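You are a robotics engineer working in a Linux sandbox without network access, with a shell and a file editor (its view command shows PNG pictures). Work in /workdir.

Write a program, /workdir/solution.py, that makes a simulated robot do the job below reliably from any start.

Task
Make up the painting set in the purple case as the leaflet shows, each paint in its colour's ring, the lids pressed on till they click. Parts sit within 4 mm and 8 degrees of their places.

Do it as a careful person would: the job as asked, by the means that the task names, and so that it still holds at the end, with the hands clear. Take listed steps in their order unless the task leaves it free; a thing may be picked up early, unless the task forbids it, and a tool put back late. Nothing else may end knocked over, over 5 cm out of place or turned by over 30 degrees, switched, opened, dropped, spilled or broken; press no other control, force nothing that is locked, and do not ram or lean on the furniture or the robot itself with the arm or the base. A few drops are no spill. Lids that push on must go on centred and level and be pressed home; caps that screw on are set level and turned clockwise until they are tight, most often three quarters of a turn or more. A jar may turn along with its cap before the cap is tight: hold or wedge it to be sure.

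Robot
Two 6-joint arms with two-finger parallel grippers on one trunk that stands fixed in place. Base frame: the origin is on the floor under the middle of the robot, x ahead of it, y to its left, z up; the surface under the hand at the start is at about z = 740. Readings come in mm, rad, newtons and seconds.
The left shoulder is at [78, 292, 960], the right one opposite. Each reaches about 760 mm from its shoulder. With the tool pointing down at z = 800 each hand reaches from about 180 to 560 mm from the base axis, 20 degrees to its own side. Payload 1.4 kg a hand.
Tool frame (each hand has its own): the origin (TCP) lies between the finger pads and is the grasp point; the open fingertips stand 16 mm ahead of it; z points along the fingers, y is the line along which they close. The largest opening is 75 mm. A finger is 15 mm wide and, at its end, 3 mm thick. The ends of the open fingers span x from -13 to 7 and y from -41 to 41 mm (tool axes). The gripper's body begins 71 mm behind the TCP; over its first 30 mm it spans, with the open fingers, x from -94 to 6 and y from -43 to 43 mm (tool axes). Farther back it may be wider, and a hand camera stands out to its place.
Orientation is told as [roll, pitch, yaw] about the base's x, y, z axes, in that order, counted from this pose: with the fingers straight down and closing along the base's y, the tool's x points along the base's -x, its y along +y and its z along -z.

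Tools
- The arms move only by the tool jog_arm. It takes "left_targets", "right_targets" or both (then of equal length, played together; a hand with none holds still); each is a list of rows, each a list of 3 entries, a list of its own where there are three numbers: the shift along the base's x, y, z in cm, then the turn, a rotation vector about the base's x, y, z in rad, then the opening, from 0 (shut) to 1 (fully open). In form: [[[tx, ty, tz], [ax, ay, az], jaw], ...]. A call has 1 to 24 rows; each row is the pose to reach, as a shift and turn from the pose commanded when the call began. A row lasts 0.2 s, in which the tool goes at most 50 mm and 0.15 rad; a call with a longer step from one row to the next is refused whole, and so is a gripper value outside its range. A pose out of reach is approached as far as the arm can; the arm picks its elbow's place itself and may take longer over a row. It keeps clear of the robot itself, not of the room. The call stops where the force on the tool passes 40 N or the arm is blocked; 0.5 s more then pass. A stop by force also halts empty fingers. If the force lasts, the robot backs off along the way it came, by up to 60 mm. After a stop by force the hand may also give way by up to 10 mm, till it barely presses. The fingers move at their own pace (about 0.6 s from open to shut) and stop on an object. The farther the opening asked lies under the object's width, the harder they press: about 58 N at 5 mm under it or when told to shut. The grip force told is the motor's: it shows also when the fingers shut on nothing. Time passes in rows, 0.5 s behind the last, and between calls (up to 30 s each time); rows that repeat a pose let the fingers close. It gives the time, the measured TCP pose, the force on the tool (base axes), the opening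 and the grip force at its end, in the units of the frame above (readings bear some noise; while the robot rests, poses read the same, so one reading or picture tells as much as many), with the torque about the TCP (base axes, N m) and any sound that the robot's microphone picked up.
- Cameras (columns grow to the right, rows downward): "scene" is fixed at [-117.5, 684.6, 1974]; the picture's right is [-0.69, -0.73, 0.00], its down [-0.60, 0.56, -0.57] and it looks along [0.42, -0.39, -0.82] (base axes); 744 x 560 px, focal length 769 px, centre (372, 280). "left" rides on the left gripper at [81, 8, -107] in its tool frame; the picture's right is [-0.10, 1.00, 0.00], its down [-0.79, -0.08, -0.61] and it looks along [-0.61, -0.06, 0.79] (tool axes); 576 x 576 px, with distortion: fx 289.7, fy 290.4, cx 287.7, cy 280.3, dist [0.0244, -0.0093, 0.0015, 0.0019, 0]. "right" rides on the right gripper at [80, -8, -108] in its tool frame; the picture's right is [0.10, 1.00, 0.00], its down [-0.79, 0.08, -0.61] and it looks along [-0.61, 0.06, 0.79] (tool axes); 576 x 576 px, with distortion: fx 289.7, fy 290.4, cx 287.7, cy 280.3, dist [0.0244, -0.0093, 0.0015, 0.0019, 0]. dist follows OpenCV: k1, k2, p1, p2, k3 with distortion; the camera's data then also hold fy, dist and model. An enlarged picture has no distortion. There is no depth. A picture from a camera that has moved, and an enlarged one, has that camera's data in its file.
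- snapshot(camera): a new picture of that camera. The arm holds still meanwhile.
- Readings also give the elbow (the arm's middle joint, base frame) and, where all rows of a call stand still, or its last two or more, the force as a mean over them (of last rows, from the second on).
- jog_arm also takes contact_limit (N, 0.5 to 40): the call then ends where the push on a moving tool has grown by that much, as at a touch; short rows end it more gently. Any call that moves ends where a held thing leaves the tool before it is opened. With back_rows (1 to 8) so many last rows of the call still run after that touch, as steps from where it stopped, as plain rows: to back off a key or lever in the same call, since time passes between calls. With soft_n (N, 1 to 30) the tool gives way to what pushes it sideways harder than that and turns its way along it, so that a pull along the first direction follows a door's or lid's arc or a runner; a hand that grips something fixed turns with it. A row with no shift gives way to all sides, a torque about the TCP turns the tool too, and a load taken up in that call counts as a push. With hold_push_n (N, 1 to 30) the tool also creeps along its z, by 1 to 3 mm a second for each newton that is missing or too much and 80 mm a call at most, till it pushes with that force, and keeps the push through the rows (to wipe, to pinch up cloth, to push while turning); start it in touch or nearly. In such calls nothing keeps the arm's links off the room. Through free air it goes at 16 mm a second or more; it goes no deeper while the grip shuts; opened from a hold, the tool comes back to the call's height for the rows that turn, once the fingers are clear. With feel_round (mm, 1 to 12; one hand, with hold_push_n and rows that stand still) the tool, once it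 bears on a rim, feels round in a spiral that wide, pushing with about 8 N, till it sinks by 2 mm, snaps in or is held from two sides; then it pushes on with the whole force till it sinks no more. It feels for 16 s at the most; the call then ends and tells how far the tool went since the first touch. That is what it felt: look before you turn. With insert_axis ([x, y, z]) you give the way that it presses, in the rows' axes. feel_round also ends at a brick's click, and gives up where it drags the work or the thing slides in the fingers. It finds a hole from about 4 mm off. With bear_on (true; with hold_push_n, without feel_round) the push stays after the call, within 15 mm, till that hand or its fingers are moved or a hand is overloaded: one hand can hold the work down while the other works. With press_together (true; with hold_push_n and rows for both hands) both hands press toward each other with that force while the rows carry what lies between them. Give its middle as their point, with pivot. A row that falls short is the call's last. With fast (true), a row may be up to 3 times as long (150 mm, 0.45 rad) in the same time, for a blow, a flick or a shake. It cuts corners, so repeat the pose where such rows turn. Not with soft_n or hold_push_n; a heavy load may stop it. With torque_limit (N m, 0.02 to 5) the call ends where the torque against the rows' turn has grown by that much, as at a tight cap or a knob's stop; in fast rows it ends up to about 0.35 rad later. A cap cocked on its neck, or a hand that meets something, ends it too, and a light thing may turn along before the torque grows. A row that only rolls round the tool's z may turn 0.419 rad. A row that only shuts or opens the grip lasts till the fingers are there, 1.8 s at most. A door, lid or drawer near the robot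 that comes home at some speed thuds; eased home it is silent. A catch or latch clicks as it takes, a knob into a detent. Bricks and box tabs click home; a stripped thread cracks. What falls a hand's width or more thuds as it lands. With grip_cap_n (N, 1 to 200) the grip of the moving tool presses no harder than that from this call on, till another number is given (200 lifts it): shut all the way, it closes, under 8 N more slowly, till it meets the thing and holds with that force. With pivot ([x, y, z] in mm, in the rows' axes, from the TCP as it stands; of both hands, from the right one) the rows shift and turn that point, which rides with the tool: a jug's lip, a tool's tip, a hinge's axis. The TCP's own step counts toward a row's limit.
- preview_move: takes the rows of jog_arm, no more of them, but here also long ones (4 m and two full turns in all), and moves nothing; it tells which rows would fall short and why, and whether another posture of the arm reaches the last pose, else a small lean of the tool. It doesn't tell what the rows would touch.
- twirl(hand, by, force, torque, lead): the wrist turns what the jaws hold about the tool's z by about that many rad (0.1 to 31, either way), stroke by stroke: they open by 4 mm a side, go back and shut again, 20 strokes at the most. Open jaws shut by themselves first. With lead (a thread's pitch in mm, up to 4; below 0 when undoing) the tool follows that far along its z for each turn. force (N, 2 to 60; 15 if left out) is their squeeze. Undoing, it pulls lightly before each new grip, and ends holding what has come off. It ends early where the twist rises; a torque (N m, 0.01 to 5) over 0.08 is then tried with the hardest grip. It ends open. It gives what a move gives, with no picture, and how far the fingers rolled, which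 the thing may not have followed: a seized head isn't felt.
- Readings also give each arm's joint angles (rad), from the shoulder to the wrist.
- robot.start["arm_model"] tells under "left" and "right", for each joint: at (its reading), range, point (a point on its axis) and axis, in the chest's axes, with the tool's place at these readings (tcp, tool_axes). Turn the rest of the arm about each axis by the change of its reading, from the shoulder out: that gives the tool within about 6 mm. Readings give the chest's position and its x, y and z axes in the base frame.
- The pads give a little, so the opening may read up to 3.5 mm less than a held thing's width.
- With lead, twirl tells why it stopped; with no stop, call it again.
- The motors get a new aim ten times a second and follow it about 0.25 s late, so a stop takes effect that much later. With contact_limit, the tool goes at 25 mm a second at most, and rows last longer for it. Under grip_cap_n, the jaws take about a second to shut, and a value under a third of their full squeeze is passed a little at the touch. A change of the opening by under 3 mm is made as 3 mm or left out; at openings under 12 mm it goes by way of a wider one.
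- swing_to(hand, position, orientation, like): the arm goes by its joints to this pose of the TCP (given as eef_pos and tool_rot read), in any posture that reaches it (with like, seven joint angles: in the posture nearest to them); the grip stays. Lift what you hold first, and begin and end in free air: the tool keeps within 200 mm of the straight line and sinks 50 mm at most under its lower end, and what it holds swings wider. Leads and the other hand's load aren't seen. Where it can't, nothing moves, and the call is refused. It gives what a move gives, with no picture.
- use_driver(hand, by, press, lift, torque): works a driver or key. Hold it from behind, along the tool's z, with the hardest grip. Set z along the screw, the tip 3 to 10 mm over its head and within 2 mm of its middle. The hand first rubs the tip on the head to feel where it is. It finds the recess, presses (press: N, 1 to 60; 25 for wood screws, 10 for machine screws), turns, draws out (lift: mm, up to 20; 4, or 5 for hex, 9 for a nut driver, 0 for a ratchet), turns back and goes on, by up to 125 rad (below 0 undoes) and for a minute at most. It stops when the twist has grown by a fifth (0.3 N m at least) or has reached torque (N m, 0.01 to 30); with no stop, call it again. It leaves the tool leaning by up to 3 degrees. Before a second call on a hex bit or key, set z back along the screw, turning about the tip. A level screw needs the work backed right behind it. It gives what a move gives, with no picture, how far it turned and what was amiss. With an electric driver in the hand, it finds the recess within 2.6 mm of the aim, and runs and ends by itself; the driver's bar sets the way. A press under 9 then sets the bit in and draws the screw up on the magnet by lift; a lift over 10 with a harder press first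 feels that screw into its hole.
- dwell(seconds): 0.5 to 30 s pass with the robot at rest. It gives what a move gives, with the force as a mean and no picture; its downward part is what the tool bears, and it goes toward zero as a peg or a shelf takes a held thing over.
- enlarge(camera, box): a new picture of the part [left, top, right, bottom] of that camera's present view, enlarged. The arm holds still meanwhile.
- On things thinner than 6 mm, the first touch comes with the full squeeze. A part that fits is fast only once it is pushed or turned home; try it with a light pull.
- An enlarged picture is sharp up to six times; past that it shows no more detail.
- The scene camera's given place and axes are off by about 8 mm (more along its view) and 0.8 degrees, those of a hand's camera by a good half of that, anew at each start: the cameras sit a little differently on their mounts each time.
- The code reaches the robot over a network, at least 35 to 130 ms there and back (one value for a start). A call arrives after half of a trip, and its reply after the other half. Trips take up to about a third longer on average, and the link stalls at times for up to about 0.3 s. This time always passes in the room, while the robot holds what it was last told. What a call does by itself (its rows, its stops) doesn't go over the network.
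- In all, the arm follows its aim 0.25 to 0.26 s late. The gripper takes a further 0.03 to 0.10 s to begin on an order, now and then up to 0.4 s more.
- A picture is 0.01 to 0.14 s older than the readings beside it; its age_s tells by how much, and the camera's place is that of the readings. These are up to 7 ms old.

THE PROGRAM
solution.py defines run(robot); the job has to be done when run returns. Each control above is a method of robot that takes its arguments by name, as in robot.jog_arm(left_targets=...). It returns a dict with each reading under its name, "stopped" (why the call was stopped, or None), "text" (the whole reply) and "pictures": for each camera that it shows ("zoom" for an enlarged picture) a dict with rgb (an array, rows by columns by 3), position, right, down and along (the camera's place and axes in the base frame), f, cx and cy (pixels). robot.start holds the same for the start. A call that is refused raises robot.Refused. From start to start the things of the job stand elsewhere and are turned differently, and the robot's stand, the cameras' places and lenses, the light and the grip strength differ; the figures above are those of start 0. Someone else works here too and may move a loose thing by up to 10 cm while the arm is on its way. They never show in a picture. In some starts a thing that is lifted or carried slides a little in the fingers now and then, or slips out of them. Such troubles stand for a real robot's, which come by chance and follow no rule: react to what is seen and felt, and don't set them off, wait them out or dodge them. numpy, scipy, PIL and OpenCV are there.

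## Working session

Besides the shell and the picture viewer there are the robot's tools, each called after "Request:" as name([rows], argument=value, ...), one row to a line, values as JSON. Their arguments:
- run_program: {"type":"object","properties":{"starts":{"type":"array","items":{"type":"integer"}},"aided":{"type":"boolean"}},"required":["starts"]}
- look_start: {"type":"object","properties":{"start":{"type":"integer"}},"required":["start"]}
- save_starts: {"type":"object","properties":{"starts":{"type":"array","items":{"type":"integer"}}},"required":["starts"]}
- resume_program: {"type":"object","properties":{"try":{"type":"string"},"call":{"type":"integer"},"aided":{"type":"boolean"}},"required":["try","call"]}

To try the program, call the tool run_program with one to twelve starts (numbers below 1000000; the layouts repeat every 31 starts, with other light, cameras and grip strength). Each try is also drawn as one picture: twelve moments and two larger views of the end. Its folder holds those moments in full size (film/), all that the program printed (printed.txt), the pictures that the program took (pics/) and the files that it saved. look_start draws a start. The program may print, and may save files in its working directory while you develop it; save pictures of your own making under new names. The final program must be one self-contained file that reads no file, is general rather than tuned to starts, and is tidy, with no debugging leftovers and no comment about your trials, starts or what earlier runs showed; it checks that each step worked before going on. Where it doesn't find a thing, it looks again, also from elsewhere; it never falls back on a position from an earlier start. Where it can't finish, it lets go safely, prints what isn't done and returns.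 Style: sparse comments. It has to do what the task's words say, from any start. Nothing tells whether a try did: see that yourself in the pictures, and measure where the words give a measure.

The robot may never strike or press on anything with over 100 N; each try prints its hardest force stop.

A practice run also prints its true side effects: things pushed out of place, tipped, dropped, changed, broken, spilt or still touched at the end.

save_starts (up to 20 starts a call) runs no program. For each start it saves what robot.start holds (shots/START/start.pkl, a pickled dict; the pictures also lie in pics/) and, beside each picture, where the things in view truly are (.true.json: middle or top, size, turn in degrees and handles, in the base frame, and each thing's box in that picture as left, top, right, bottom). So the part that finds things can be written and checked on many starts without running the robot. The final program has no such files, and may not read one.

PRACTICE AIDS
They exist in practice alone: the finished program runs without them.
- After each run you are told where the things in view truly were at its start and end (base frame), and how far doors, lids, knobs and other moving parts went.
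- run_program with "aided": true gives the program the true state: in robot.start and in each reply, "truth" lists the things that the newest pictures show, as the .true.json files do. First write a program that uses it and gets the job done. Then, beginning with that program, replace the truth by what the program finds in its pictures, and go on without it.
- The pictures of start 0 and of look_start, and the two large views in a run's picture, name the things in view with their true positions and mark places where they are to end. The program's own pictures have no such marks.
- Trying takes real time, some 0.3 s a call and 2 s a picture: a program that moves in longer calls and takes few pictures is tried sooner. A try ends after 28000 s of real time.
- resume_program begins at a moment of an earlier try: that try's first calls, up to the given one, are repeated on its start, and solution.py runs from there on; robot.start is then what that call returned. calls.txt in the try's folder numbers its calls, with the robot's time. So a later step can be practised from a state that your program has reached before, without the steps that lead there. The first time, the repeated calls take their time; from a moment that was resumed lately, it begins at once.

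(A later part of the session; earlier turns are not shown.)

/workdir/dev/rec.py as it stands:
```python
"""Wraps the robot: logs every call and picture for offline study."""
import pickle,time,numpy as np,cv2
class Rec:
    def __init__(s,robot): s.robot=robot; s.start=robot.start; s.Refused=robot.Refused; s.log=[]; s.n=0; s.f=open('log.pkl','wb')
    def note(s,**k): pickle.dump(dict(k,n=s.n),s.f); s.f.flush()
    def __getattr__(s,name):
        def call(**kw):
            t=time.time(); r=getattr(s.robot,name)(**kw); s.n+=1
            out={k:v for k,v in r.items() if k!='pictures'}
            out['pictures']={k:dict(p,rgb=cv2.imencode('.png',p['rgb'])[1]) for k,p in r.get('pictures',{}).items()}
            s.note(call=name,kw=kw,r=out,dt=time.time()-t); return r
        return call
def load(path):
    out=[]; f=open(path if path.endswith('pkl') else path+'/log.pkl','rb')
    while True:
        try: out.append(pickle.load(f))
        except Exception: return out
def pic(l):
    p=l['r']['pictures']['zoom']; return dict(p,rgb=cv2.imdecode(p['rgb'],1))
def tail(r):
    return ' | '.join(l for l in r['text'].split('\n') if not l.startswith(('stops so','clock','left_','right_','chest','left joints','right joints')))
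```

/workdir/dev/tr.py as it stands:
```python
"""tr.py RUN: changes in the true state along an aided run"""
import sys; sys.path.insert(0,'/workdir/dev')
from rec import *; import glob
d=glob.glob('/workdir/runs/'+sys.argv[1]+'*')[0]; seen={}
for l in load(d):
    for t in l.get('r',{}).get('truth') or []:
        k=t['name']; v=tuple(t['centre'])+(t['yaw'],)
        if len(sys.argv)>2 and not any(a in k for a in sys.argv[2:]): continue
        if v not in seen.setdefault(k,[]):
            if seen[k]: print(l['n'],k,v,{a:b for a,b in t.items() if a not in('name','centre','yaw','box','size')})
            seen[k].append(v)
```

Request:
run_program(starts=[143,144,146,147,149,151,154,159,148,140,137,155], aided=true)

```text
start 143: the program ran to its end; ended at 678 s after 346 calls; force stops 0; side effects: none; picture: runs/041_start143/film.png
truly, at the start (base frame, mm): painting set case middle [506.0, -85.0, 749.0], turned -78.0 degrees; chunky plaster star middle [402.0, 324.0, 752.0], turned 69.0 degrees; chunky plaster butterfly middle [570.0, 144.0, 749.0], turned 170.0 degrees; chunky plaster daisy middle [496.0, 246.0, 752.0], turned -17.0 degrees; chunky plaster frog middle [412.0, 430.0, 749.0], turned -150.0 degrees; chunky plaster heart middle [296.0, 30.0, 749.0], turned 124.0 degrees; chunky plaster paw middle [639.0, 314.0, 749.0], turned -2.0 degrees; red paint pot middle [637.0, -366.0, 755.0], turned -148.0 degrees; yellow paint pot middle [575.0, -329.0, 755.0], turned 47.0 degrees; green paint pot middle [305.0, -222.0, 755.0], turned 55.0 degrees; blue paint pot middle [250.0, -366.0, 755.0], turned -88.0 degrees; pink paint pot middle [463.0, -475.0, 755.0], turned 18.0 degrees; chunky paint brush middle [250.0, 242.0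, 757.0], turned -177.0 degrees; chunky paint brush middle [294.0, 244.0, 757.0], turned -177.0 degrees; paint pot lid middle [412.0, -346.0, 746.0], turned 0.0 degrees; paint pot lid middle [512.0, -304.0, 746.0], turned 84.0 degrees
truly, at the end (base frame, mm): painting set case middle [499.0, -83.0, 749.0], turned -78.0 degrees; chunky plaster star middle [486.0, -19.0, 757.0], turned 138.0 degrees; chunky plaster butterfly middle [501.0, -82.0, 757.0], turned -78.0 degrees; chunky plaster daisy middle [518.0, -150.0, 757.0], turned -17.0 degrees; chunky plaster frog middle [427.0, -29.0, 757.0], turned -77.0 degrees; chunky plaster heart middle [439.0, -99.0, 757.0], turned -77.0 degrees; chunky plaster paw middle [456.0, -163.0, 757.0], turned -78.0 degrees; red paint pot middle [541.0, 41.0, 763.0], turned -116.0 degrees; yellow paint pot middle [553.0, -14.0, 763.0], turned 41.0 degrees; green paint pot middle [566.0, -69.0, 763.0], turned 141.0 degrees; blue paint pot middle [578.0, -123.0, 763.0], turned -122.0 degrees; pink paint pot middle [589.0, -178.0, 763.0], turned -7.0 degrees; chunky paint brush middle [444.0, 35.0, 753.0], turned -78.0 degrees; chunky paint brush middle [500.0, -214.0, 753.0], turned -78.0 degrees; paint pot lid middle [566.0, -69.0, 775.0], turned -27.0 degrees; paint pot lid middle [553.0, -14.0, 775.0], turned 126.0 degrees
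The set is made up.
[345] clock 677.70

start 144: the program ran to its end; ended at 676 s after 348 calls; force stops 0; side effects: none; picture: runs/041_start144/film.png
truly, at the start (base frame, mm): painting set case middle [427.0, 58.0, 749.0], turned -91.0 degrees; chunky plaster star middle [503.0, 425.0, 752.0], turned -31.0 degrees; chunky plaster butterfly middle [609.0, 68.0, 749.0], turned 105.0 degrees; chunky plaster daisy middle [251.0, 480.0, 749.0], turned -13.0 degrees; chunky plaster frog middle [594.0, 228.0, 749.0], turned -166.0 degrees; chunky plaster heart middle [616.0, 297.0, 749.0], turned -177.0 degrees; chunky plaster paw middle [353.0, 545.0, 749.0], turned -101.0 degrees; red paint pot middle [625.0, -7.0, 755.0], turned 164.0 degrees; yellow paint pot middle [544.0, -241.0, 755.0], turned 119.0 degrees; green paint pot middle [350.0, -176.0, 755.0], turned 92.0 degrees; blue paint pot middle [593.0, -62.0, 755.0], turned -44.0 degrees; pink paint pot middle [715.0, -218.0, 755.0], turned 86.0 degrees; chunky paint brush middle [261.0, 368.0, 757.0], turned 169.0 degrees; chunky paint brush middle [304.0, 360.0, 757.0], turned 169.0 degrees; paint pot lid middle [404.0, -237.0, 746.0], turned -14.0 degrees; paint pot lid middle [238.0, 146.0, 746.0], turned -116.0 degrees
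truly, at the end (base frame, mm): painting set case middle [426.0, 57.0, 749.0], turned -91.0 degrees; chunky plaster star middle [432.0, 125.0, 757.0], turned -92.0 degrees; chunky plaster butterfly middle [428.0, 58.0, 757.0], turned -91.0 degrees; chunky plaster daisy middle [427.0, -11.0, 757.0], turned -91.0 degrees; chunky plaster frog middle [367.0, 126.0, 757.0], turned -91.0 degrees; chunky plaster heart middle [364.0, 58.0, 757.0], turned -91.0 degrees; chunky plaster paw middle [364.0, -9.0, 757.0], turned -92.0 degrees; red paint pot middle [496.0, 167.0, 763.0], turned -170.0 degrees; yellow paint pot middle [495.0, 113.0, 763.0], turned 143.0 degrees; green paint pot middle [494.0, 56.0, 763.0], turned 93.0 degrees; blue paint pot middle [493.0, 1.0, 763.0], turned -75.0 degrees; pink paint pot middle [491.0, -55.0, 763.0], turned 24.0 degrees; chunky paint brush middle [400.0, 186.0, 753.0], turned 89.0 degrees; chunky paint brush middle [394.0, -70.0, 753.0], turned 89.0 degrees; paint pot lid middle [493.0, 1.0, 775.0], turned -85.0 degrees; paint pot lid middle [496.0, 167.0, 775.0], turned 102.0 degrees
The set is made up.
[347] clock 675.50

start 146: the program ran to its end; ended at 706 s after 359 calls; force stops 0; side effects: none; picture: runs/041_start146/film.png
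truly, at the start (base frame, mm): painting set case middle [447.0, -70.0, 749.0], turned 86.0 degrees; chunky plaster star middle [423.0, 165.0, 752.0], turned -60.0 degrees; chunky plaster butterfly middle [273.0, 87.0, 749.0], turned -173.0 degrees; chunky plaster daisy middle [633.0, 242.0, 749.0], turned 116.0 degrees; chunky plaster frog middle [633.0, 120.0, 749.0], turned 19.0 degrees; chunky plaster heart middle [650.0, 365.0, 749.0], turned 149.0 degrees; red paint pot middle [549.0, -357.0, 755.0], turned 23.0 degrees; yellow paint pot middle [576.0, -422.0, 755.0], turned 154.0 degrees; green paint pot middle [474.0, -550.0, 755.0], turned -61.0 degrees; blue paint pot middle [238.0, -350.0, 755.0], turned 153.0 degrees; pink paint pot middle [346.0, -301.0, 755.0], turned -79.0 degrees; chunky paint brush middle [268.0, 197.0, 757.0], turned 177.0 degrees; chunky paint brush middle [312.0, 195.0, 757.0], turned 177.0 degrees; paint pot lid middle [269.0, -412.0, 746.0], turned 76.0 degrees; paint pot lid middle [487.0, -449.0, 746.0], turned 125.0 degrees; paint pot lid middle [354.0, -448.0, 746.0], turned -79.0 degrees
truly, at the end (base frame, mm): painting set case middle [444.0, -67.0, 749.0], turned 86.0 degrees; chunky plaster star middle [438.0, -137.0, 757.0], turned -130.0 degrees; chunky plaster butterfly middle [443.0, -69.0, 757.0], turned 86.0 degrees; chunky plaster daisy middle [446.0, 1.0, 757.0], turned 26.0 degrees; chunky plaster frog middle [499.0, -138.0, 757.0], turned 86.0 degrees; chunky plaster heart middle [507.0, -71.0, 757.0], turned 86.0 degrees; chunky plaster paw middle [510.0, -4.0, 757.0], turned 90.0 degrees; red paint pot middle [368.0, -174.0, 763.0], turned 51.0 degrees; yellow paint pot middle [372.0, -119.0, 763.0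], turned 1.0 degrees; green paint pot middle [376.0, -63.0, 763.0], turned 28.0 degrees; blue paint pot middle [380.0, -7.0, 763.0], turned -113.0 degrees; pink paint pot middle [384.0, 49.0, 763.0], turned 9.0 degrees; chunky paint brush middle [482.0, 59.0, 753.0], turned -94.0 degrees; chunky paint brush middle [463.0, -197.0, 753.0], turned -94.0 degrees; paint pot lid middle [376.0, -63.0, 775.0], turned 112.0 degrees; paint pot lid middle [368.0, -174.0, 775.0], turned 162.0 degrees
star: it is not where it was
[85] SETBACK star it is not where it was
The set is made up.
[359] clock 706.40

start 147: the program ran to its end; ended at 677 s after 340 calls; force stops 0; side effects: none; picture: runs/041_start147/film.png
truly, at the start (base frame, mm): painting set case middle [519.0, -75.0, 749.0], turned -90.0 degrees; chunky plaster star middle [680.0, 413.0, 749.0], turned -164.0 degrees; chunky plaster butterfly middle [362.0, -130.0, 749.0], turned 52.0 degrees; chunky plaster daisy middle [701.0, 117.0, 749.0], turned -179.0 degrees; chunky plaster frog middle [452.0, 417.0, 749.0], turned 141.0 degrees; chunky plaster heart middle [700.0, 195.0, 749.0], turned -74.0 degrees; chunky plaster paw middle [552.0, 185.0, 752.0], turned 95.0 degrees; red paint pot middle [671.0, -99.0, 755.0], turned -18.0 degrees; yellow paint pot middle [371.0, -541.0, 755.0], turned 180.0 degrees; green paint pot middle [699.0, -276.0, 755.0], turned 135.0 degrees; blue paint pot middle [701.0, -18.0, 755.0], turned -9.0 degrees; pink paint pot middle [458.0, -301.0, 755.0], turned 43.0 degrees; chunky paint brush middle [345.0, 185.0, 757.0], turned 172.0 degrees; chunky paint brush middle [388.0, 179.0, 757.0], turned 172.0 degrees; paint pot lid middle [644.0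, -477.0, 746.0], turned 27.0 degrees; paint pot lid middle [677.0, -345.0, 746.0], turned 91.0 degrees
truly, at the end (base frame, mm): painting set case middle [515.0, -76.0, 749.0], turned -90.0 degrees; chunky plaster star middle [517.0, -11.0, 757.0], turned 126.0 degrees; chunky plaster butterfly middle [517.0, -74.0, 757.0], turned -90.0 degrees; chunky plaster daisy middle [519.0, -145.0, 757.0], turned 150.0 degrees; chunky plaster frog middle [455.0, -7.0, 757.0], turned -91.0 degrees; chunky plaster heart middle [453.0, -76.0, 757.0], turned -91.0 degrees; chunky plaster paw middle [455.0, -145.0, 757.0], turned -90.0 degrees; red paint pot middle [584.0, 36.0, 763.0], turned -27.0 degrees; yellow paint pot middle [584.0, -20.0, 763.0], turned -170.0 degrees; green paint pot middle [583.0, -76.0, 763.0], turned 103.0 degrees; blue paint pot middle [583.0, -132.0, 763.0], turned -12.0 degrees; pink paint pot middle [583.0, -188.0, 763.0], turned 53.0 degrees; chunky paint brush middle [487.0, -205.0, 753.0], turned -90.0 degrees; chunky paint brush middle [488.0, 51.0, 753.0], turned -90.0 degrees; paint pot lid middle [584.0, -20.0, 775.0], turned 57.0 degrees; paint pot lid middle [584.0, 36.0, 775.0], turned 132.0 degrees
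The set is made up.
[340] clock 677.20

start 149: the program ran to its end; ended at 654 s after 332 calls; force stops 0; side effects: none; picture: runs/041_start149/film.png
truly, at the start (base frame, mm): painting set case middle [394.0, -83.0, 749.0], turned -90.0 degrees; chunky plaster star middle [530.0, 240.0, 751.0], turned -92.0 degrees; chunky plaster butterfly middle [562.0, -53.0, 749.0], turned -1.0 degrees; chunky plaster daisy middle [540.0, 432.0, 749.0], turned 82.0 degrees; chunky plaster frog middle [416.0, 199.0, 752.0], turned -113.0 degrees; chunky plaster heart middle [605.0, 22.0, 749.0], turned 88.0 degrees; chunky plaster paw middle [358.0, 388.0, 749.0], turned -21.0 degrees; red paint pot middle [235.0, -220.0, 755.0], turned -68.0 degrees; yellow paint pot middle [712.0, -427.0, 755.0], turned -64.0 degrees; green paint pot middle [468.0, -420.0, 755.0], turned -30.0 degrees; blue paint pot middle [481.0, -340.0, 755.0], turned 130.0 degrees; pink paint pot middle [560.0, -259.0, 755.0], turned 57.0 degrees; chunky paint brush middle [233.0, 204.0, 757.0], turned -177.0 degrees; chunky paint brush middle [277.0, 206.0, 757.0], turned -177.0 degrees; paint pot lid middle [398.0, -313.0, 746.0], turned 158.0 degrees; paint pot lid middle [602.0, -142.0, 746.0], turned -43.0 degrees
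truly, at the end (base frame, mm): painting set case middle [392.0, -82.0, 749.0], turned -90.0 degrees; chunky plaster star middle [396.0, -16.0, 757.0], turned -162.0 degrees; chunky plaster butterfly middle [394.0, -80.0, 757.0], turned -90.0 degrees; chunky plaster daisy middle [395.0, -151.0, 757.0], turned -30.0 degrees; chunky plaster frog middle [331.0, -14.0, 757.0], turned -90.0 degrees; chunky plaster heart middle [329.0, -84.0, 757.0], turned -90.0 degrees; chunky plaster paw middle [331.0, -150.0, 757.0], turned -90.0 degrees; red paint pot middle [460.0, 29.0, 763.0], turned 26.0 degrees; yellow paint pot middle [460.0, -26.0, 763.0], turned -102.0 degrees; green paint pot middle [459.0, -82.0, 763.0], turned -102.0 degrees; blue paint pot middle [459.0, -138.0, 763.0], turned 49.0 degrees; pink paint pot middle [458.0, -194.0, 763.0], turned 35.0 degrees; chunky paint brush middle [363.0, 46.0, 753.0], turned -91.0 degrees; chunky paint brush middle [363.0, -210.0, 753.0], turned -90.0 degrees; paint pot lid middle [459.0, -138.0, 775.0], turned 27.0 degrees; paint pot lid middle [458.0, -194.0, 775.0], turned -164.0 degrees
The set is made up.
[332] clock 653.90

start 151: the program ran to its end; ended at 696 s after 339 calls; force stops 0; side effects: none; picture: runs/041_start151/film.png
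truly, at the start (base frame, mm): painting set case middle [507.0, -69.0, 749.0], turned -93.0 degrees; chunky plaster star middle [522.0, 196.0, 752.0], turned 69.0 degrees; chunky plaster butterfly middle [314.0, 132.0, 749.0], turned -166.0 degrees; chunky plaster daisy middle [608.0, 218.0, 749.0], turned 72.0 degrees; chunky plaster frog middle [503.0, 480.0, 749.0], turned 52.0 degrees; chunky plaster heart middle [732.0, 289.0, 749.0], turned -102.0 degrees; chunky plaster paw middle [296.0, 441.0, 749.0], turned -7.0 degrees; red paint pot middle [507.0, -473.0, 755.0], turned 115.0 degrees; yellow paint pot middle [346.0, -354.0, 755.0], turned -3.0 degrees; green paint pot middle [317.0, -10.0, 755.0], turned 127.0 degrees; blue paint pot middle [429.0, -327.0, 755.0], turned 40.0 degrees; pink paint pot middle [617.0, -422.0, 755.0], turned -128.0 degrees; chunky paint brush middle [300.0, 292.0, 757.0], turned 173.0 degrees; chunky paint brush middle [344.0, 286.0, 757.0], turned 173.0 degrees; paint pot lid middle [409.0, -403.0, 746.0], turned 129.0 degrees; paint pot lid middle [642.0, -277.0, 746.0], turned 65.0 degrees
truly, at the end (base frame, mm): painting set case middle [501.0, -68.0, 749.0], turned -93.0 degrees; chunky plaster star middle [506.0, -1.0, 757.0], turned 122.0 degrees; chunky plaster butterfly middle [503.0, -68.0, 757.0], turned -93.0 degrees; chunky plaster daisy middle [501.0, -137.0, 757.0], turned 27.0 degrees; chunky plaster frog middle [446.0, 2.0, 757.0], turned -93.0 degrees; chunky plaster heart middle [440.0, -67.0, 757.0], turned -93.0 degrees; chunky plaster paw middle [438.0, -134.0, 757.0], turned -91.0 degrees; red paint pot middle [576.0, 40.0, 763.0], turned 153.0 degrees; yellow paint pot middle [572.0, -15.0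, 763.0], turned -42.0 degrees; green paint pot middle [568.0, -72.0, 763.0], turned 46.0 degrees; blue paint pot middle [565.0, -128.0, 763.0], turned 9.0 degrees; pink paint pot middle [562.0, -183.0, 763.0], turned 171.0 degrees; chunky paint brush middle [480.0, 61.0, 753.0], turned -93.0 degrees; chunky paint brush middle [466.0, -195.0, 753.0], turned -93.0 degrees; paint pot lid middle [562.0, -183.0, 775.0], turned -14.0 degrees; paint pot lid middle [572.0, -15.0, 775.0], turned 72.0 degrees
The set is made up.
[339] clock 695.90

start 154: the program ran to its end; ended at 698 s after 349 calls; force stops 0; side effects: none; picture: runs/041_start154/film.png
truly, at the start (base frame, mm): painting set case middle [362.0, 64.0, 749.0], turned -100.0 degrees; chunky plaster star middle [321.0, 530.0, 749.0], turned -88.0 degrees; chunky plaster butterfly middle [625.0, 351.0, 749.0], turned 123.0 degrees; chunky plaster daisy middle [561.0, 527.0, 749.0], turned 75.0 degrees; chunky plaster frog middle [596.0, 183.0, 749.0], turned 148.0 degrees; chunky plaster heart middle [614.0, 88.0, 749.0], turned -141.0 degrees; chunky plaster paw middle [447.0, 286.0, 752.0], turned 79.0 degrees; red paint pot middle [629.0, -91.0, 755.0], turned 73.0 degrees; yellow paint pot middle [711.0, -188.0, 755.0], turned -26.0 degrees; green paint pot middle [564.0, -61.0, 755.0], turned 88.0 degrees; blue paint pot middle [475.0, -279.0, 755.0], turned 51.0 degrees; pink paint pot middle [623.0, -185.0, 755.0], turned 17.0 degrees; chunky paint brush middle [268.0, 396.0, 757.0], turned 167.0 degrees; chunky paint brush middle [311.0, 386.0, 757.0], turned 167.0 degrees; paint pot lid middle [460.0, -167.0, 746.0], turned -17.0 degrees; paint pot lid middle [564.0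, -320.0, 746.0], turned 70.0 degrees
truly, at the end (base frame, mm): painting set case middle [361.0, 64.0, 749.0], turned -101.0 degrees; chunky plaster star middle [376.0, 129.0, 757.0], turned -173.0 degrees; chunky plaster butterfly middle [362.0, 64.0, 757.0], turned -101.0 degrees; chunky plaster daisy middle [350.0, -4.0, 757.0], turned -40.0 degrees; chunky plaster frog middle [315.0, 143.0, 757.0], turned -101.0 degrees; chunky plaster heart middle [300.0, 75.0, 757.0], turned -100.0 degrees; chunky plaster paw middle [289.0, 8.0, 757.0], turned -101.0 degrees; red paint pot middle [448.0, 162.0, 763.0], turned 104.0 degrees; yellow paint pot middle [711.0, -188.0, 755.0], turned -26.0 degrees; green paint pot middle [427.0, 51.0, 763.0], turned 27.0 degrees; blue paint pot middle [417.0, -4.0, 763.0], turned -10.0 degrees; pink paint pot middle [407.0, -59.0, 763.0], turned -44.0 degrees; chunky paint brush middle [356.0, 194.0, 753.0], turned 79.0 degrees; chunky paint brush middle [309.0, -57.0, 753.0], turned 79.0 degrees; paint pot lid middle [448.0, 162.0, 775.0], turned -38.0 degrees; paint pot lid middle [427.0, 51.0, 775.0], turned -31.0 degrees
heart: it is not where it was
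[129] SETBACK heart it is not where it was
yellow: there is no way to take it
[177] SETBACK yellow there is no way to take it
yellow: there is no way to take it
[249] SETBACK yellow there is no way to take it
yellow: there is no way to take it
[325] SETBACK yellow there is no way to take it
yellow: there is no way to take it
[338] SETBACK yellow there is no way to take it
Not done: yellow, lid
[349] clock 698.20

start 159: the program ran to its end; ended at 1812 s after 888 calls; force stops 0; side effects: none; picture: runs/041_start159/film.png
truly, at the start (base frame, mm): painting set case middle [531.0, 75.0, 749.0], turned -92.0 degrees; chunky plaster star middle [596.0, 576.0, 749.0], turned 2.0 degrees; chunky plaster butterfly middle [729.0, 412.0, 749.0], turned 43.0 degrees; chunky plaster daisy middle [483.0, 547.0, 749.0], turned -4.0 degrees; chunky plaster frog middle [696.0, 325.0, 749.0], turned -116.0 degrees; chunky plaster heart middle [489.0, 372.0, 752.0], turned 106.0 degrees; chunky plaster paw middle [537.0, 468.0, 752.0], turned 14.0 degrees; red paint pot middle [718.0, 120.0, 755.0], turned -159.0 degrees; yellow paint pot middle [381.0, -121.0, 755.0], turned 91.0 degrees; green paint pot middle [707.0, -78.0, 755.0], turned 162.0 degrees; blue paint pot middle [379.0, -342.0, 755.0], turned 143.0 degrees; pink paint pot middle [426.0, -243.0, 755.0], turned 120.0 degrees; chunky paint brush middle [366.0, 358.0, 757.0], turned 173.0 degrees; chunky paint brush middle [410.0, 353.0, 757.0], turned 173.0 degrees; paint pot lid middle [708.0, -254.0, 746.0], turned -46.0 degrees; paint pot lid middle [663.0, -347.0, 746.0], turned -161.0 degrees
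truly, at the end (base frame, mm): painting set case middle [532.0, 78.0, 749.0], turned -93.0 degrees; chunky plaster star middle [541.0, 145.0, 757.0], turned -93.0 degrees; chunky plaster butterfly middle [534.0, 79.0, 757.0], turned -93.0 degrees; chunky plaster daisy middle [532.0, 10.0, 757.0], turned -93.0 degrees; chunky plaster frog middle [477.0, 149.0, 757.0], turned -93.0 degrees; chunky plaster heart middle [470.0, 79.0, 757.0], turned -93.0 degrees; chunky plaster paw middle [470.0, 14.0, 757.0], turned -93.0 degrees; red paint pot middle [606.0, 187.0, 763.0], turned 143.0 degrees; yellow paint pot middle [603.0, 131.0, 763.0], turned 38.0 degrees; green paint pot middle [600.0, 75.0, 763.0], turned 151.0 degrees; blue paint pot middle [597.0, 19.0, 763.0], turned 113.0 degrees; pink paint pot middle [595.0, -37.0, 763.0], turned 147.0 degrees; chunky paint brush middle [510.0, 207.0, 753.0], turned -93.0 degrees; chunky paint brush middle [497.0, -49.0, 753.0], turned -93.0 degrees; paint pot lid middle [597.0, 19.0, 775.0], turned -49.0 degrees; paint pot lid middle [352.0, -130.0, 746.0], turned -130.0 degrees
lid: stopped in row 13 (right hand): the held thing left the tool; the commanded pose is now the measured one
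[308] SETBACK lid stopped in row 13 (right hand)
lid: it is not where it was
[365] SETBACK lid it is not where it was
lid: it does not go home
[432] SETBACK lid it does not go home
lid: it does not go home
[478] SETBACK lid it does not go home
lid: it does not go home
[526] SETBACK lid it does not go home
lid: it does not go home
[575] SETBACK lid it does not go home
lid: it does not go home
[624] SETBACK lid it does not go home
lid: it does not go home
[670] SETBACK lid it does not go home
lid: it does not go home
[718] SETBACK lid it does not go home
lid: it does not go home
[769] SETBACK lid it does not go home
lid: it does not go home
[818] SETBACK lid it does not go home
lid: it does not go home
[870] SETBACK lid it does not go home
Not done: lid
[888] clock 1811.90

start 148: the program ran to its end; ended at 747 s after 384 calls; force stops 0; side effects: none; picture: runs/041_start148/film.png
truly, at the start (base frame, mm): painting set case middle [418.0, 157.0, 749.0], turned -176.0 degrees; chunky plaster star middle [412.0, 459.0, 752.0], turned 33.0 degrees; chunky plaster butterfly middle [194.0, 282.0, 749.0], turned -162.0 degrees; chunky plaster daisy middle [340.0, 406.0, 752.0], turned -5.0 degrees; chunky plaster frog middle [217.0, 531.0, 749.0], turned -97.0 degrees; chunky plaster heart middle [450.0, 345.0, 752.0], turned -51.0 degrees; chunky plaster paw middle [582.0, 458.0, 749.0], turned 81.0 degrees; red paint pot middle [528.0, -299.0, 755.0], turned -106.0 degrees; yellow paint pot middle [416.0, -115.0, 755.0], turned -9.0 degrees; green paint pot middle [277.0, -100.0, 755.0], turned 20.0 degrees; blue paint pot middle [355.0, -35.0, 755.0], turned 161.0 degrees; pink paint pot middle [265.0, -322.0, 755.0], turned -52.0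 degrees; chunky paint brush middle [199.0, 394.0, 757.0], turned -163.0 degrees; chunky paint brush middle [241.0, 407.0, 757.0], turned -163.0 degrees; paint pot lid middle [395.0, -196.0, 746.0], turned 42.0 degrees; paint pot lid middle [587.0, -109.0, 746.0], turned -130.0 degrees
truly, at the end (base frame, mm): painting set case middle [418.0, 157.0, 749.0], turned -177.0 degrees; chunky plaster star middle [486.0, 161.0, 757.0], turned -33.0 degrees; chunky plaster butterfly middle [418.0, 155.0, 757.0], turned -177.0 degrees; chunky plaster daisy middle [349.0, 149.0, 757.0], turned -177.0 degrees; chunky plaster frog middle [483.0, 220.0, 757.0], turned -176.0 degrees; chunky plaster heart middle [412.0, 218.0, 757.0], turned -177.0 degrees; chunky plaster paw middle [346.0, 214.0, 757.0], turned -176.0 degrees; red paint pot middle [534.0, 96.0, 763.0], turned -62.0 degrees; yellow paint pot middle [478.0, 93.0, 763.0], turned -74.0 degrees; green paint pot middle [421.0, 89.0, 763.0], turned -90.0 degrees; blue paint pot middle [366.0, 86.0, 763.0], turned 16.0 degrees; pink paint pot middle [310.0, 82.0, 763.0], turned -68.0 degrees; chunky paint brush middle [289.0, 178.0, 753.0], turned 4.0 degrees; chunky paint brush middle [544.0, 194.0, 753.0], turned 4.0 degrees; paint pot lid middle [310.0, 82.0, 775.0], turned -54.0 degrees; paint pot lid middle [478.0, 93.0, 775.0], turned -156.0 degrees
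The set is made up.
[384] clock 747.40

start 140: the program ran to its end; ended at 678 s after 357 calls; force stops 0; side effects: none; picture: runs/041_start140/film.png
truly, at the start (base frame, mm): painting set case middle [506.0, -19.0, 749.0], turned -88.0 degrees; chunky plaster star middle [493.0, 223.0, 752.0], turned -159.0 degrees; chunky plaster butterfly middle [672.0, -58.0, 749.0], turned 108.0 degrees; chunky plaster daisy middle [538.0, 390.0, 752.0], turned 102.0 degrees; chunky plaster frog middle [353.0, 91.0, 749.0], turned -60.0 degrees; chunky plaster heart middle [481.0, 299.0, 752.0], turned 18.0 degrees; chunky plaster paw middle [761.0, 247.0, 749.0], turned -40.0 degrees; red paint pot middle [573.0, -350.0, 755.0], turned 111.0 degrees; yellow paint pot middle [353.0, -380.0, 755.0], turned 88.0 degrees; green paint pot middle [683.0, -246.0, 755.0], turned 170.0 degrees; blue paint pot middle [619.0, -449.0, 755.0], turned -101.0 degrees; pink paint pot middle [469.0, -275.0, 755.0], turned 104.0 degrees; chunky paint brush middle [345.0, 285.0, 757.0], turned -171.0 degrees; chunky paint brush middle [388.0, 292.0, 757.0], turned -171.0 degrees; paint pot lid middle [684.0, -180.0, 746.0], turned -6.0 degrees; paint pot lid middle [486.0, -415.0, 746.0], turned -79.0 degrees
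truly, at the end (base frame, mm): painting set case middle [502.0, -20.0, 749.0], turned -87.0 degrees; chunky plaster star middle [503.0, 46.0, 757.0], turned -160.0 degrees; chunky plaster butterfly middle [504.0, -18.0, 757.0], turned -87.0 degrees; chunky plaster daisy middle [508.0, -89.0, 757.0], turned -27.0 degrees; chunky plaster frog middle [440.0, 46.0, 757.0], turned -87.0 degrees; chunky plaster heart middle [440.0, -24.0, 757.0], turned -87.0 degrees; chunky plaster paw middle [446.0, -92.0, 757.0], turned -89.0 degrees; red paint pot middle [565.0, 94.0, 763.0], turned 153.0 degrees; yellow paint pot middle [568.0, 40.0, 763.0], turned 51.0 degrees; green paint pot middle [570.0, -16.0, 763.0], turned 155.0 degrees; blue paint pot middle [572.0, -73.0, 763.0], turned -116.0 degrees; pink paint pot middle [575.0, -128.0, 763.0], turned 88.0 degrees; chunky paint brush middle [480.0, -150.0, 753.0], turned -87.0 degrees; chunky paint brush middle [467.0, 106.0, 753.0], turned -87.0 degrees; paint pot lid middle [568.0, 40.0, 775.0], turned -22.0 degrees; paint pot lid middle [575.0, -128.0, 775.0], turned -147.0 degrees
paw: stopped in row 6 (left hand): the held thing left the tool; the commanded pose is now the measured one
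[50] SETBACK paw stopped in row 6 (left hand): 
The set is made up.
[357] clock 677.50

start 137: the program ran to its end; ended at 825 s after 371 calls; force stops 0; side effects: none; picture: runs/041_start137/film.png
truly, at the start (base frame, mm): painting set case middle [488.0, 72.0, 749.0], turned -89.0 degrees; chunky plaster star middle [348.0, 559.0, 749.0], turned 103.0 degrees; chunky plaster butterfly middle [322.0, 164.0, 749.0], turned 140.0 degrees; chunky plaster daisy middle [628.0, 476.0, 749.0], turned -47.0 degrees; chunky plaster frog middle [426.0, 382.0, 752.0], turned 85.0 degrees; chunky plaster heart middle [654.0, 194.0, 749.0], turned -66.0 degrees; chunky plaster paw middle [422.0, 461.0, 752.0], turned -32.0 degrees; red paint pot middle [767.0, -170.0, 755.0], turned 116.0 degrees; yellow paint pot middle [325.0, -108.0, 755.0], turned -64.0 degrees; green paint pot middle [372.0, -160.0, 755.0], turned -5.0 degrees; blue paint pot middle [576.0, -203.0, 755.0], turned 166.0 degrees; pink paint pot middle [668.0, -169.0, 755.0], turned -156.0 degrees; chunky paint brush middle [310.0, 330.0, 757.0], turned -162.0 degrees; chunky paint brush middle [352.0, 344.0, 757.0], turned -162.0 degrees; paint pot lid middle [462.0, -174.0, 746.0], turned 21.0 degrees; paint pot lid middle [653.0, -65.0, 746.0], turned -120.0 degrees
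truly, at the end (base frame, mm): painting set case middle [486.0, 71.0, 749.0], turned -90.0 degrees; chunky plaster star middle [488.0, 141.0, 757.0], turned 54.0 degrees; chunky plaster butterfly middle [487.0, 72.0, 757.0], turned -90.0 degrees; chunky plaster daisy middle [490.0, 3.0, 757.0], turned -150.0 degrees; chunky plaster frog middle [426.0, 138.0, 757.0], turned -89.0 degrees; chunky plaster heart middle [425.0, 68.0, 757.0], turned -89.0 degrees; chunky plaster paw middle [428.0, 2.0, 757.0], turned -89.0 degrees; red paint pot middle [554.0, 183.0, 763.0], turned -4.0 degrees; yellow paint pot middle [554.0, 127.0, 763.0], turned -133.0 degrees; green paint pot middle [555.0, 72.0, 763.0], turned 15.0 degrees; blue paint pot middle [555.0, 16.0, 763.0], turned -163.0 degrees; pink paint pot middle [556.0, -40.0, 763.0], turned 163.0 degrees; chunky paint brush middle [459.0, -57.0, 753.0], turned -90.0 degrees; chunky paint brush middle [456.0, 199.0, 753.0], turned -90.0 degrees; paint pot lid middle [554.0, 127.0, 775.0], turned -18.0 degrees; paint pot lid middle [555.0, 72.0, 775.0], turned -129.0 degrees
The set is made up.
[371] clock 824.50

start 155: the program ran to its end; ended at 2403 s after 1001 calls; force stops 0; side effects: none; picture: runs/041_start155/film.png
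truly, at the start (base frame, mm): painting set case middle [519.0, 75.0, 749.0], turned -90.0 degrees; chunky plaster star middle [751.0, 430.0, 749.0], turned -16.0 degrees; chunky plaster butterfly middle [330.0, -10.0, 749.0], turned 98.0 degrees; chunky plaster daisy middle [692.0, 288.0, 749.0], turned 69.0 degrees; chunky plaster frog middle [670.0, 529.0, 749.0], turned -77.0 degrees; chunky plaster heart middle [681.0, 101.0, 749.0], turned -42.0 degrees; chunky plaster paw middle [469.0, 498.0, 752.0], turned 176.0 degrees; red paint pot middle [381.0, -142.0, 755.0], turned 10.0 degrees; yellow paint pot middle [419.0, -233.0, 755.0], turned 163.0 degrees; green paint pot middle [623.0, -226.0, 755.0], turned -80.0 degrees; blue paint pot middle [711.0, 17.0, 755.0], turned 70.0 degrees; pink paint pot middle [689.0, -153.0, 755.0], turned -175.0 degrees; chunky paint brush middle [356.0, 398.0, 757.0], turned -174.0 degrees; chunky paint brush middle [400.0, 403.0, 757.0], turned -174.0 degrees; paint pot lid middle [373.0, 76.0, 746.0], turned -158.0 degrees; paint pot lid middle [365.0, -302.0, 746.0], turned -96.0 degrees
truly, at the end (base frame, mm): painting set case middle [517.0, 74.0, 749.0], turned -90.0 degrees; chunky plaster star middle [522.0, 139.0, 757.0], turned -162.0 degrees; chunky plaster butterfly middle [519.0, 74.0, 757.0], turned -90.0 degrees; chunky plaster daisy middle [636.0, 181.0, 759.0], turned 36.0 degrees; chunky plaster frog middle [459.0, 142.0, 757.0], turned -90.0 degrees; chunky plaster heart middle [455.0, 72.0, 757.0], turned -91.0 degrees; chunky plaster paw middle [456.0, 6.0, 757.0], turned -90.0 degrees; red paint pot middle [587.0, 185.0, 763.0], turned -42.0 degrees; yellow paint pot middle [586.0, 129.0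, 763.0], turned 143.0 degrees; green paint pot middle [586.0, 74.0, 763.0], turned -40.0 degrees; blue paint pot middle [585.0, 18.0, 763.0], turned 34.0 degrees; pink paint pot middle [584.0, -38.0, 763.0], turned 147.0 degrees; chunky paint brush middle [489.0, 202.0, 753.0], turned 89.0 degrees; chunky paint brush middle [489.0, -54.0, 753.0], turned -90.0 degrees; paint pot lid middle [586.0, 129.0, 775.0], turned -148.0 degrees; paint pot lid middle [586.0, 74.0, 775.0], turned -6.0 degrees
star: it does not go home
[103] SETBACK star it does not go home
daisy: stopped in row 16 (left hand): the held thing left the tool; the commanded pose is now the measured one
[180] SETBACK daisy stopped in row 16 (left hand):
daisy: it was not found
[329] SETBACK daisy it was not found
daisy: it was not found
[499] SETBACK daisy it was not found
daisy: it was not found
[848] SETBACK daisy it was not found
daisy: it was not found
[993] SETBACK daisy it was not found
Not done: daisy
[1000] clock 2402.90
```

```bash
cd /workdir; sed -n '/^\[29[0-9]\]/,/^\[44[0-9]\]/p' runs/041_start159/notes.txt | grep -v "case right\|case left\|sides" | cut -c1-160 | head -90; python3 dev/tr.py 041_start159 lid | tail -20 | cut -c1-200
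```

```text
[290] in hand [0.4 0.2 0.7] [ 0.2 -0.1 -0. ] 1.00 0.92 1
[292] in hand [ 0.2  0.  -0. ] [ 0.  -0.1  0. ] 0.69 0.93 0
[293] poise [-0.9  3.5  0.2] [-0.3 -0.6 -0.4] miss [0.2 0.8 0.2]
[293] confirm blue [ 0.6  0.6 -0.3] [0.2 0.4 0. ] 0.89 0.84 0.74
[294] EDGE lid u [-1.  0.] end [ 1.5 -1.4 -8.3] [-0.4 -0.3 -0.4]
[294] PRESS 22
[297] seated lid [0.8 0.2 0.5] [ 0.2 -0.3 -0. ] 0.99 1.00 0.95
[297] PLAN lid [ 662.7 -347.2] right 34.00 pink 5.18
[299] lying lid [-1.3  3.7 -3.1] 736.86 0.99 0.99 1.00
[300] lying lid [ 0.   0.  -0.1] 736.71 0.99 1.00 1.00
[300] PLAN lid [ 661.5 -343.5] right 34.00 pink 5.18
[302] confirm lid [0.3 0.4 0.3] [ 0.8 -0.2  0. ] 0.93 0.83 1.00
[302] around [ 2.2 -1.1  1.6] -1.82 [-0.   0.1 -0.1] miss [ 1.9 -1.5  1.3] [-1.1  1.1 -1. ]
[304] confirm lid [-0.1 -0.7 -0.1] [ 0.8 -0.1  0. ] 0.94 0.87 1.00
[304] around [-0.  -1.   1.7] -0.94 [-0.1  0.1 -0.1] miss [ 0.1 -0.3  1.8] [ 0.4 -0.2  0. ]
[305] gripped 34.70 34.97 22.60
[306] in hand [-1.  -0.1  0.7] [ 0.8  0.  -0. ] 1.00 0.89 2
[307] STOP st position: [-0.0, 0.0, 960.1]
chest axes: [[1.0, 0.0, 0.0], [0.0, 1.0, 0.0], [0.0, 0.0, 1.0]]
stopped in row 13 (right hand): the held thing left the tool; the commanded pose is now the measured one
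[308] SETBACK lid stopped in row 13 (right hand)
[311] scan right lost ['lid']
[312] closer lid [ 578.  -119.9  741.3] 0.94 ('lid', np.float64(0.9961807765225946))
[312] PLAN lid [ 360.6 -243.1] right 27.00 pink 4.50
[314] lying lid [-2.6  1.2  3.4] 738.98 0.94 0.94 1.00
[315] lying lid [-0.  0.  0.] 739.02 0.92 0.93 1.00
[315] PLAN lid [ 358.  -241.9] right 27.00 pink 4.50
[317] confirm lid [ 0.2 -0.5 -0.1] [ 0.3 -0.1  0. ] 0.83 0.87 1.00
[317] around [ 2.2 -0.   0.6] 1.63 [-0.1 -0.3 -0.1] miss [2.  0.4 0.7] [-0.1 -0.2  1. ]
[318] gripped 34.30 34.97 25.30
[319] in hand [ 1.7 -1.6  0.6] [ 0.3 -0.1 -0. ] 0.98 0.95 2
[321] in hand [ 0.  0. -0.] [ 0. -0.  0.] 0.64 0.88 0
[322] poise [-0.2  3.5 -0.3] [-0.2  0.1  0.5] miss [0.2 0.6 0.2]
[322] confirm pink [ 0.7  0.4 -0.2] [ 0.1  0.2 -0. ] 0.91 0.91 0.71
[323] EDGE lid u [-0.9 -0.5] end [ 0.1 -0.2 -8.1] [-0.1 -0.1 -0.1]
[323] PRESS 22
[326] seated lid [1.1 0.1 0.7] [ 0.4  0.2 -0. ] 0.98 1.00 1.00
[326] PLAN lid [ 606.2 -237.3] right 45.00 green 7.61
[328] lying lid [-2.5  3.5 -0.1] 737.98 0.97 0.97 1.00
[329] lying lid [ 0.1 -0.2 -0.2] 737.77 0.98 1.00 1.00
[329] PLAN lid [ 603.7 -234.1] right 45.00 green 7.61
[331] confirm lid [ 0.2 -1.9 -0. ] [ 0.4 -0.   0. ] 0.77 0.85 1.00
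[331] around [ 2.  -0.5  0.6] 1.19 [-0.1  0.1  0.3] miss [1.8 1.4 0.6] [ 0.1 -1.1  0.7]
[332] gripped 34.30 34.97 21.00
[333] in hand [ 0.7 -0.5  0.6] [0.5 0.1 0. ] 0.96 0.93 1
[336] in hand [ 0.  0. -0.] [ 0.1 -0.1  0. ] 0.95 0.92 2
[337] poise [-0.3  2.   2. ] [-0.2  0.3  0.1] miss [0.2 0.4 1.6]
[337] confirm green [ 0.1  0.5 -0.1] [-0.   0.4 -0. ] 0.61 0.81 0.91
[338] EDGE lid u [-1.  -0.3] end [ 1.2 -1.2 -7.3] [-0.2 -0.1 -0.2]
[338] PRESS 22
[339] STOP 60.1]
chest axes: [[1.0, -0.0001, 0.0], [0.0001, 1.0, 0.0], [0.0, 0.0, 1.0]]
heard: snap
stops so far: 1
stopped in row 12 (right hand): the arm was blocked; the commanded pose is now the measured one
[342] seated lid [0.2 0.2 0.9] [ 0.4 -0.1 -0. ] 0.99 1.00 1.00
[342] PLAN lid [ 544.5 -143.1] right 49.00 yellow 12.39
[344] lying lid [-1.7  3.7 -0.3] 738.80 0.92 0.92 1.00
[345] lying lid [ 0.2 -0.   0.3] 739.11 0.93 0.93 1.00
[345] PLAN lid [ 542.9 -139.4] right 49.00 yellow 12.39
[347] confirm lid [ 0.2 -0.9 -0.3] [0.7 0.2 0. ] 0.63 0.91 1.00
[347] around [ 0.2 -0.5  1.8] -0.47 [ 0.2 -0.2 -0. ] miss [-0.   0.3  2.1] [ 0.8 -0.2  0.8]
[348] gripped 34.70 34.97 21.60
[349] in hand [-0.7 -0.5  0.8] [ 0.4 -0.1 -0. ] 0.74 0.97 0
[351] in hand [-0. -0. -0.] [-0.   0.1  0. ] 0.47 0.81 2
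[352] poise [0.1 2.4 1.7] [-0.1  0.1  0.1] miss [0.1 1.1 1.6]
[352] confirm yellow [ 0.6 -0.2 -0.3] [-0.   0.4 -0. ] 0.83 0.84 0.85
[353] EDGE lid u [-0.8 -0.6] end [ 0.1  1.  -6.9] [ 1.  -1.6 -0.2]
[353] PRESS 22
[354] STOP 60.1]
chest axes: [[1.0, -0.0001, 0.0], [0.0001, 1.0, 0.0], [0.0, 0.0, 1.0]]
heard: snap
stops so far: 2
stopped in row 11 (right hand): the arm was blocked; the commanded pose is now the measured one
[357] seated lid [0.2 0.8 0.8] [ 0.3 -0.1 -0. ] 0.97 1.00 1.00
[357] PLAN lid [ 578.3 -119.9] left 45.00 red 13.38
[362] lying lid [-0.9  0.7 -0.4] 740.15 0.94 0.94 1.00
[363] lying lid [-0.1  0.1  0. ] 740.20 0.94 0.94 1.00
[363] PLAN lid [ 577.3 -119.1] left 45.00 red 21.49
[365] SETBACK lid it is not where it was
[368] seated star [2.1 0.4 0.4] [-0.5  0.5  0.1] 0.94 1.00 0.88
[368] seated butterfly [2.4 0.5 0.2] [0.1 0.3 0.2] 0.96 1.00 0.94
[368] seated daisy [3.  0.9 0.1] [-0.3 -0.   0.3] 0.99 1.00 1.00
[368] seated frog [2.2 0.8 0. ] [ 0.1 -0.6  0.2] 0.96 1.00 0.87
[368] seated heart [ 2.1 -0.2  0.3] [ 0.   0.4 -0.5] 0.97 1.00 1.00
[368] seated paw [ 3.4  1.4 -0.3] [-0.3 -0.5 -0.4] 0.96 1.00 0.91
[368] seated red [1.5 2.  0.9] [-0.4 -1.4  0. ] 0.79 1.00 1.00
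[368] seated lid [2.4 1.2 0.4] [-0.4 -0.6 -0. ] 0.97 1.00 0.99
[368] seated lid [1.6 1.9 0.6] [-0.4 -0.7 -0. ] 0.98 0.94 0.91
[368] seated lid [1.6 2.  0.5] [ 0.4 -1.   0. ] 0.98 1.00 0.87
819 paint pot lid (608.0, 185.0, 817.0, 144.0) {'tilt': 177, 'foot_top_z': [810.0, 824.0]}
820 paint pot lid (371.0, -106.0, 778.0, 45.0) {'tilt': 176, 'foot_top_z': [770.0, 785.0]}
821 paint pot lid (352.0, -130.0, 767.0, 37.0) {'tilt': 177, 'foot_top_z': [760.0, 774.0]}
822 paint pot lid (352.0, -130.0, 766.0, 37.0) {'tilt': 177, 'foot_top_z': [759.0, 774.0]}
844 paint pot lid (352.0, -133.0, 746.0, 38.0) {'tilt': 180, 'foot_top_z': [740.0, 752.0]}
846 paint pot lid (600.0, 189.0, 794.0, -5.0) {'tilt': 169, 'foot_top_z': [784.0, 803.0]}
850 paint pot lid (609.0, 187.0, 785.0, -4.0) {'tilt': 176, 'foot_top_z': [777.0, 792.0]}
851 paint pot lid (600.0, 188.0, 792.0, -4.0) {'tilt': 174, 'foot_top_z': [784.0, 801.0]}
854 paint pot lid (604.0, 187.0, 784.0, -4.0) {'tilt': 180, 'foot_top_z': [778.0, 790.0]}
858 paint pot lid (607.0, 185.0, 784.0, -4.0) {'tilt': 180, 'foot_top_z': [778.0, 790.0]}
859 paint pot lid (601.0, 188.0, 794.0, -4.0) {'tilt': 169, 'foot_top_z': [785.0, 804.0]}
862 paint pot lid (610.0, 185.0, 784.0, -4.0) {'tilt': 179, 'foot_top_z': [778.0, 790.0]}
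863 paint pot lid (600.0, 188.0, 795.0, -3.0) {'tilt': 171, 'foot_top_z': [785.0, 804.0]}
866 paint pot lid (607.0, 186.0, 784.0, -3.0) {'tilt': 179, 'foot_top_z': [778.0, 791.0]}
867 paint pot lid (601.0, 188.0, 795.0, -3.0) {'tilt': 171, 'foot_top_z': [786.0, 804.0]}
870 paint pot lid (610.0, 186.0, 784.0, -2.0) {'tilt': 179, 'foot_top_z': [778.0, 791.0]}
871 paint pot lid (609.0, 186.0, 818.0, -2.0) {'tilt': 178, 'foot_top_z': [811.0, 825.0]}
872 paint pot lid (355.0, -129.0, 768.0, -130.0) {'tilt': 178, 'foot_top_z': [762.0, 775.0]}
873 paint pot lid (355.0, -130.0, 768.0, -129.0) {'tilt': 178, 'foot_top_z': [761.0, 775.0]}
875 paint pot lid (352.0, -130.0, 746.0, -130.0) {'tilt': 180, 'foot_top_z': [740.0, 752.0]}
```

```bash
cd /workdir; grep -n "yellow" runs/041_start154/notes.txt | cut -c1-170; echo; sed -n '/^\[17[0-9]\]/,/^\[20[0-9]\]/p' runs/041_start155/notes.txt | cut -c1-160 | head -40; python3 dev/tr.py 041_start155 daisy | cut -c1-200
```

```text
12:[41] scan scene lost ['star', 'butterfly', 'daisy', 'frog', 'heart', 'paw', 'red', 'yellow', 'green', 'blue', 'pink', 'lid', 'lid', 'brush', 'brush']
13:[41] scan scene lost ['star', 'butterfly', 'daisy', 'frog', 'heart', 'red', 'yellow', 'green', 'blue', 'pink', 'lid', 'lid', 'brush', 'brush']
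14:[41] scan scene lost ['butterfly', 'daisy', 'frog', 'heart', 'red', 'yellow', 'green', 'blue', 'pink', 'lid', 'lid']
15:[41] scan scene lost ['butterfly', 'daisy', 'frog', 'heart', 'yellow', 'green']
16:[41] scan scene lost ['daisy', 'yellow']
17:[41] scan scene lost ['yellow']
161:[177] SETBACK yellow there is no way to take it
241:[249] closer yellow [ 707.8 -189.8  738.1] 0.93 ('yellow', np.float64(0.9843574230171989))
243:[249] SETBACK yellow there is no way to take it
342:[325] closer yellow [ 708.6 -190.3  738.8] 0.91 ('yellow', np.float64(0.9861767188198504))
344:[325] SETBACK yellow there is no way to take it
375:[338] closer yellow [ 708.5 -190.3  739.3] 0.93 ('yellow', np.float64(0.9849923552769115))
377:[338] SETBACK yellow there is no way to take it

[171] case left 354 0.81
[171] seated paw [ 0.6 -0.7 -0.3] [ 0.  -2.2  0.6] 0.88 1.00 1.00
[171] PLAN daisy [691.2 289.2] left 45.00 daisy 3.64
[173] lying daisy [ 0.3 -0.5 -0.3] 739.67 0.95 0.94 1.00
[174] lying daisy [ 0. -0.  0.] 739.69 0.94 0.94 1.00
[174] PLAN daisy [691.5 288.7] left 45.00 daisy 3.64
[176] confirm daisy [-0.4  0.5 -0.3] [0.1 0.1 0.6] 0.94 0.68 1.00
[176] around [ 0.   1.5 -1.2] 1.43 [-0.  -0.1  0.8] miss [ 0.4  1.1 -0.9] [ 0.3 -0.4  1. ]
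[177] gripped 38.70 39.78 20.50
[178] in hand [0.  0.1 0.5] [ 0.3 -0.1 -0.3] 0.95 0.69 2
[178] sides [0.6 3.9]
[179] STOP est position: [0.0, -0.0, 960.1]
chest axes: [[1.0, 0.0, 0.0], [0.0, 1.0, 0.0], [0.0, 0.0, 1.0]]
stopped in row 16 (left hand): the held thing left the tool; the commanded pose is now the measured one
[180] SETBACK daisy stopped in row 16 (left hand):
[184] closer star [625.1 183.2 755.3] 0.76 None
[184] scan left lost ['daisy']
[184] seated daisy [-0.  0. -0.] [-0. -0. -0.] 0.02 1.00 -0.81
[185] closer daisy [616.4 183.6 763. ] 0.80 ('star', np.float64(0.6647520272991404))
[188] closer star [634.3 187.9 745.6] 0.79 None
[188] scan left lost ['daisy']
[188] seated daisy [-2.6  0.3 -0.4] [-0.5 -0.7 -0.2] 0.18 0.80 -0.76
[189] closer daisy [626.7 182.5 752.8] 0.84 None
[201] scan scene lost ['daisy']
177 chunky plaster daisy (692.0, 287.0, 749.0, 69.0) {'tilt': 0, 'foot_top_z': [740.0, 758.0]}
179 chunky plaster daisy (635.0, 182.0, 760.0, 33.0) {'tilt': 43, 'foot_top_z': [734.0, 786.0]}
348 chunky plaster daisy (635.0, 182.0, 760.0, 34.0) {'tilt': 43, 'foot_top_z': [734.0, 786.0]}
532 chunky plaster daisy (635.0, 182.0, 760.0, 35.0) {'tilt': 42, 'foot_top_z': [734.0, 785.0]}
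576 chunky plaster daisy (635.0, 181.0, 759.0, 37.0) {'tilt': 41, 'foot_top_z': [734.0, 785.0]}
628 chunky plaster daisy (635.0, 181.0, 759.0, 36.0) {'tilt': 40, 'foot_top_z': [734.0, 784.0]}
672 chunky plaster daisy (636.0, 181.0, 759.0, 36.0) {'tilt': 39, 'foot_top_z': [734.0, 784.0]}
```

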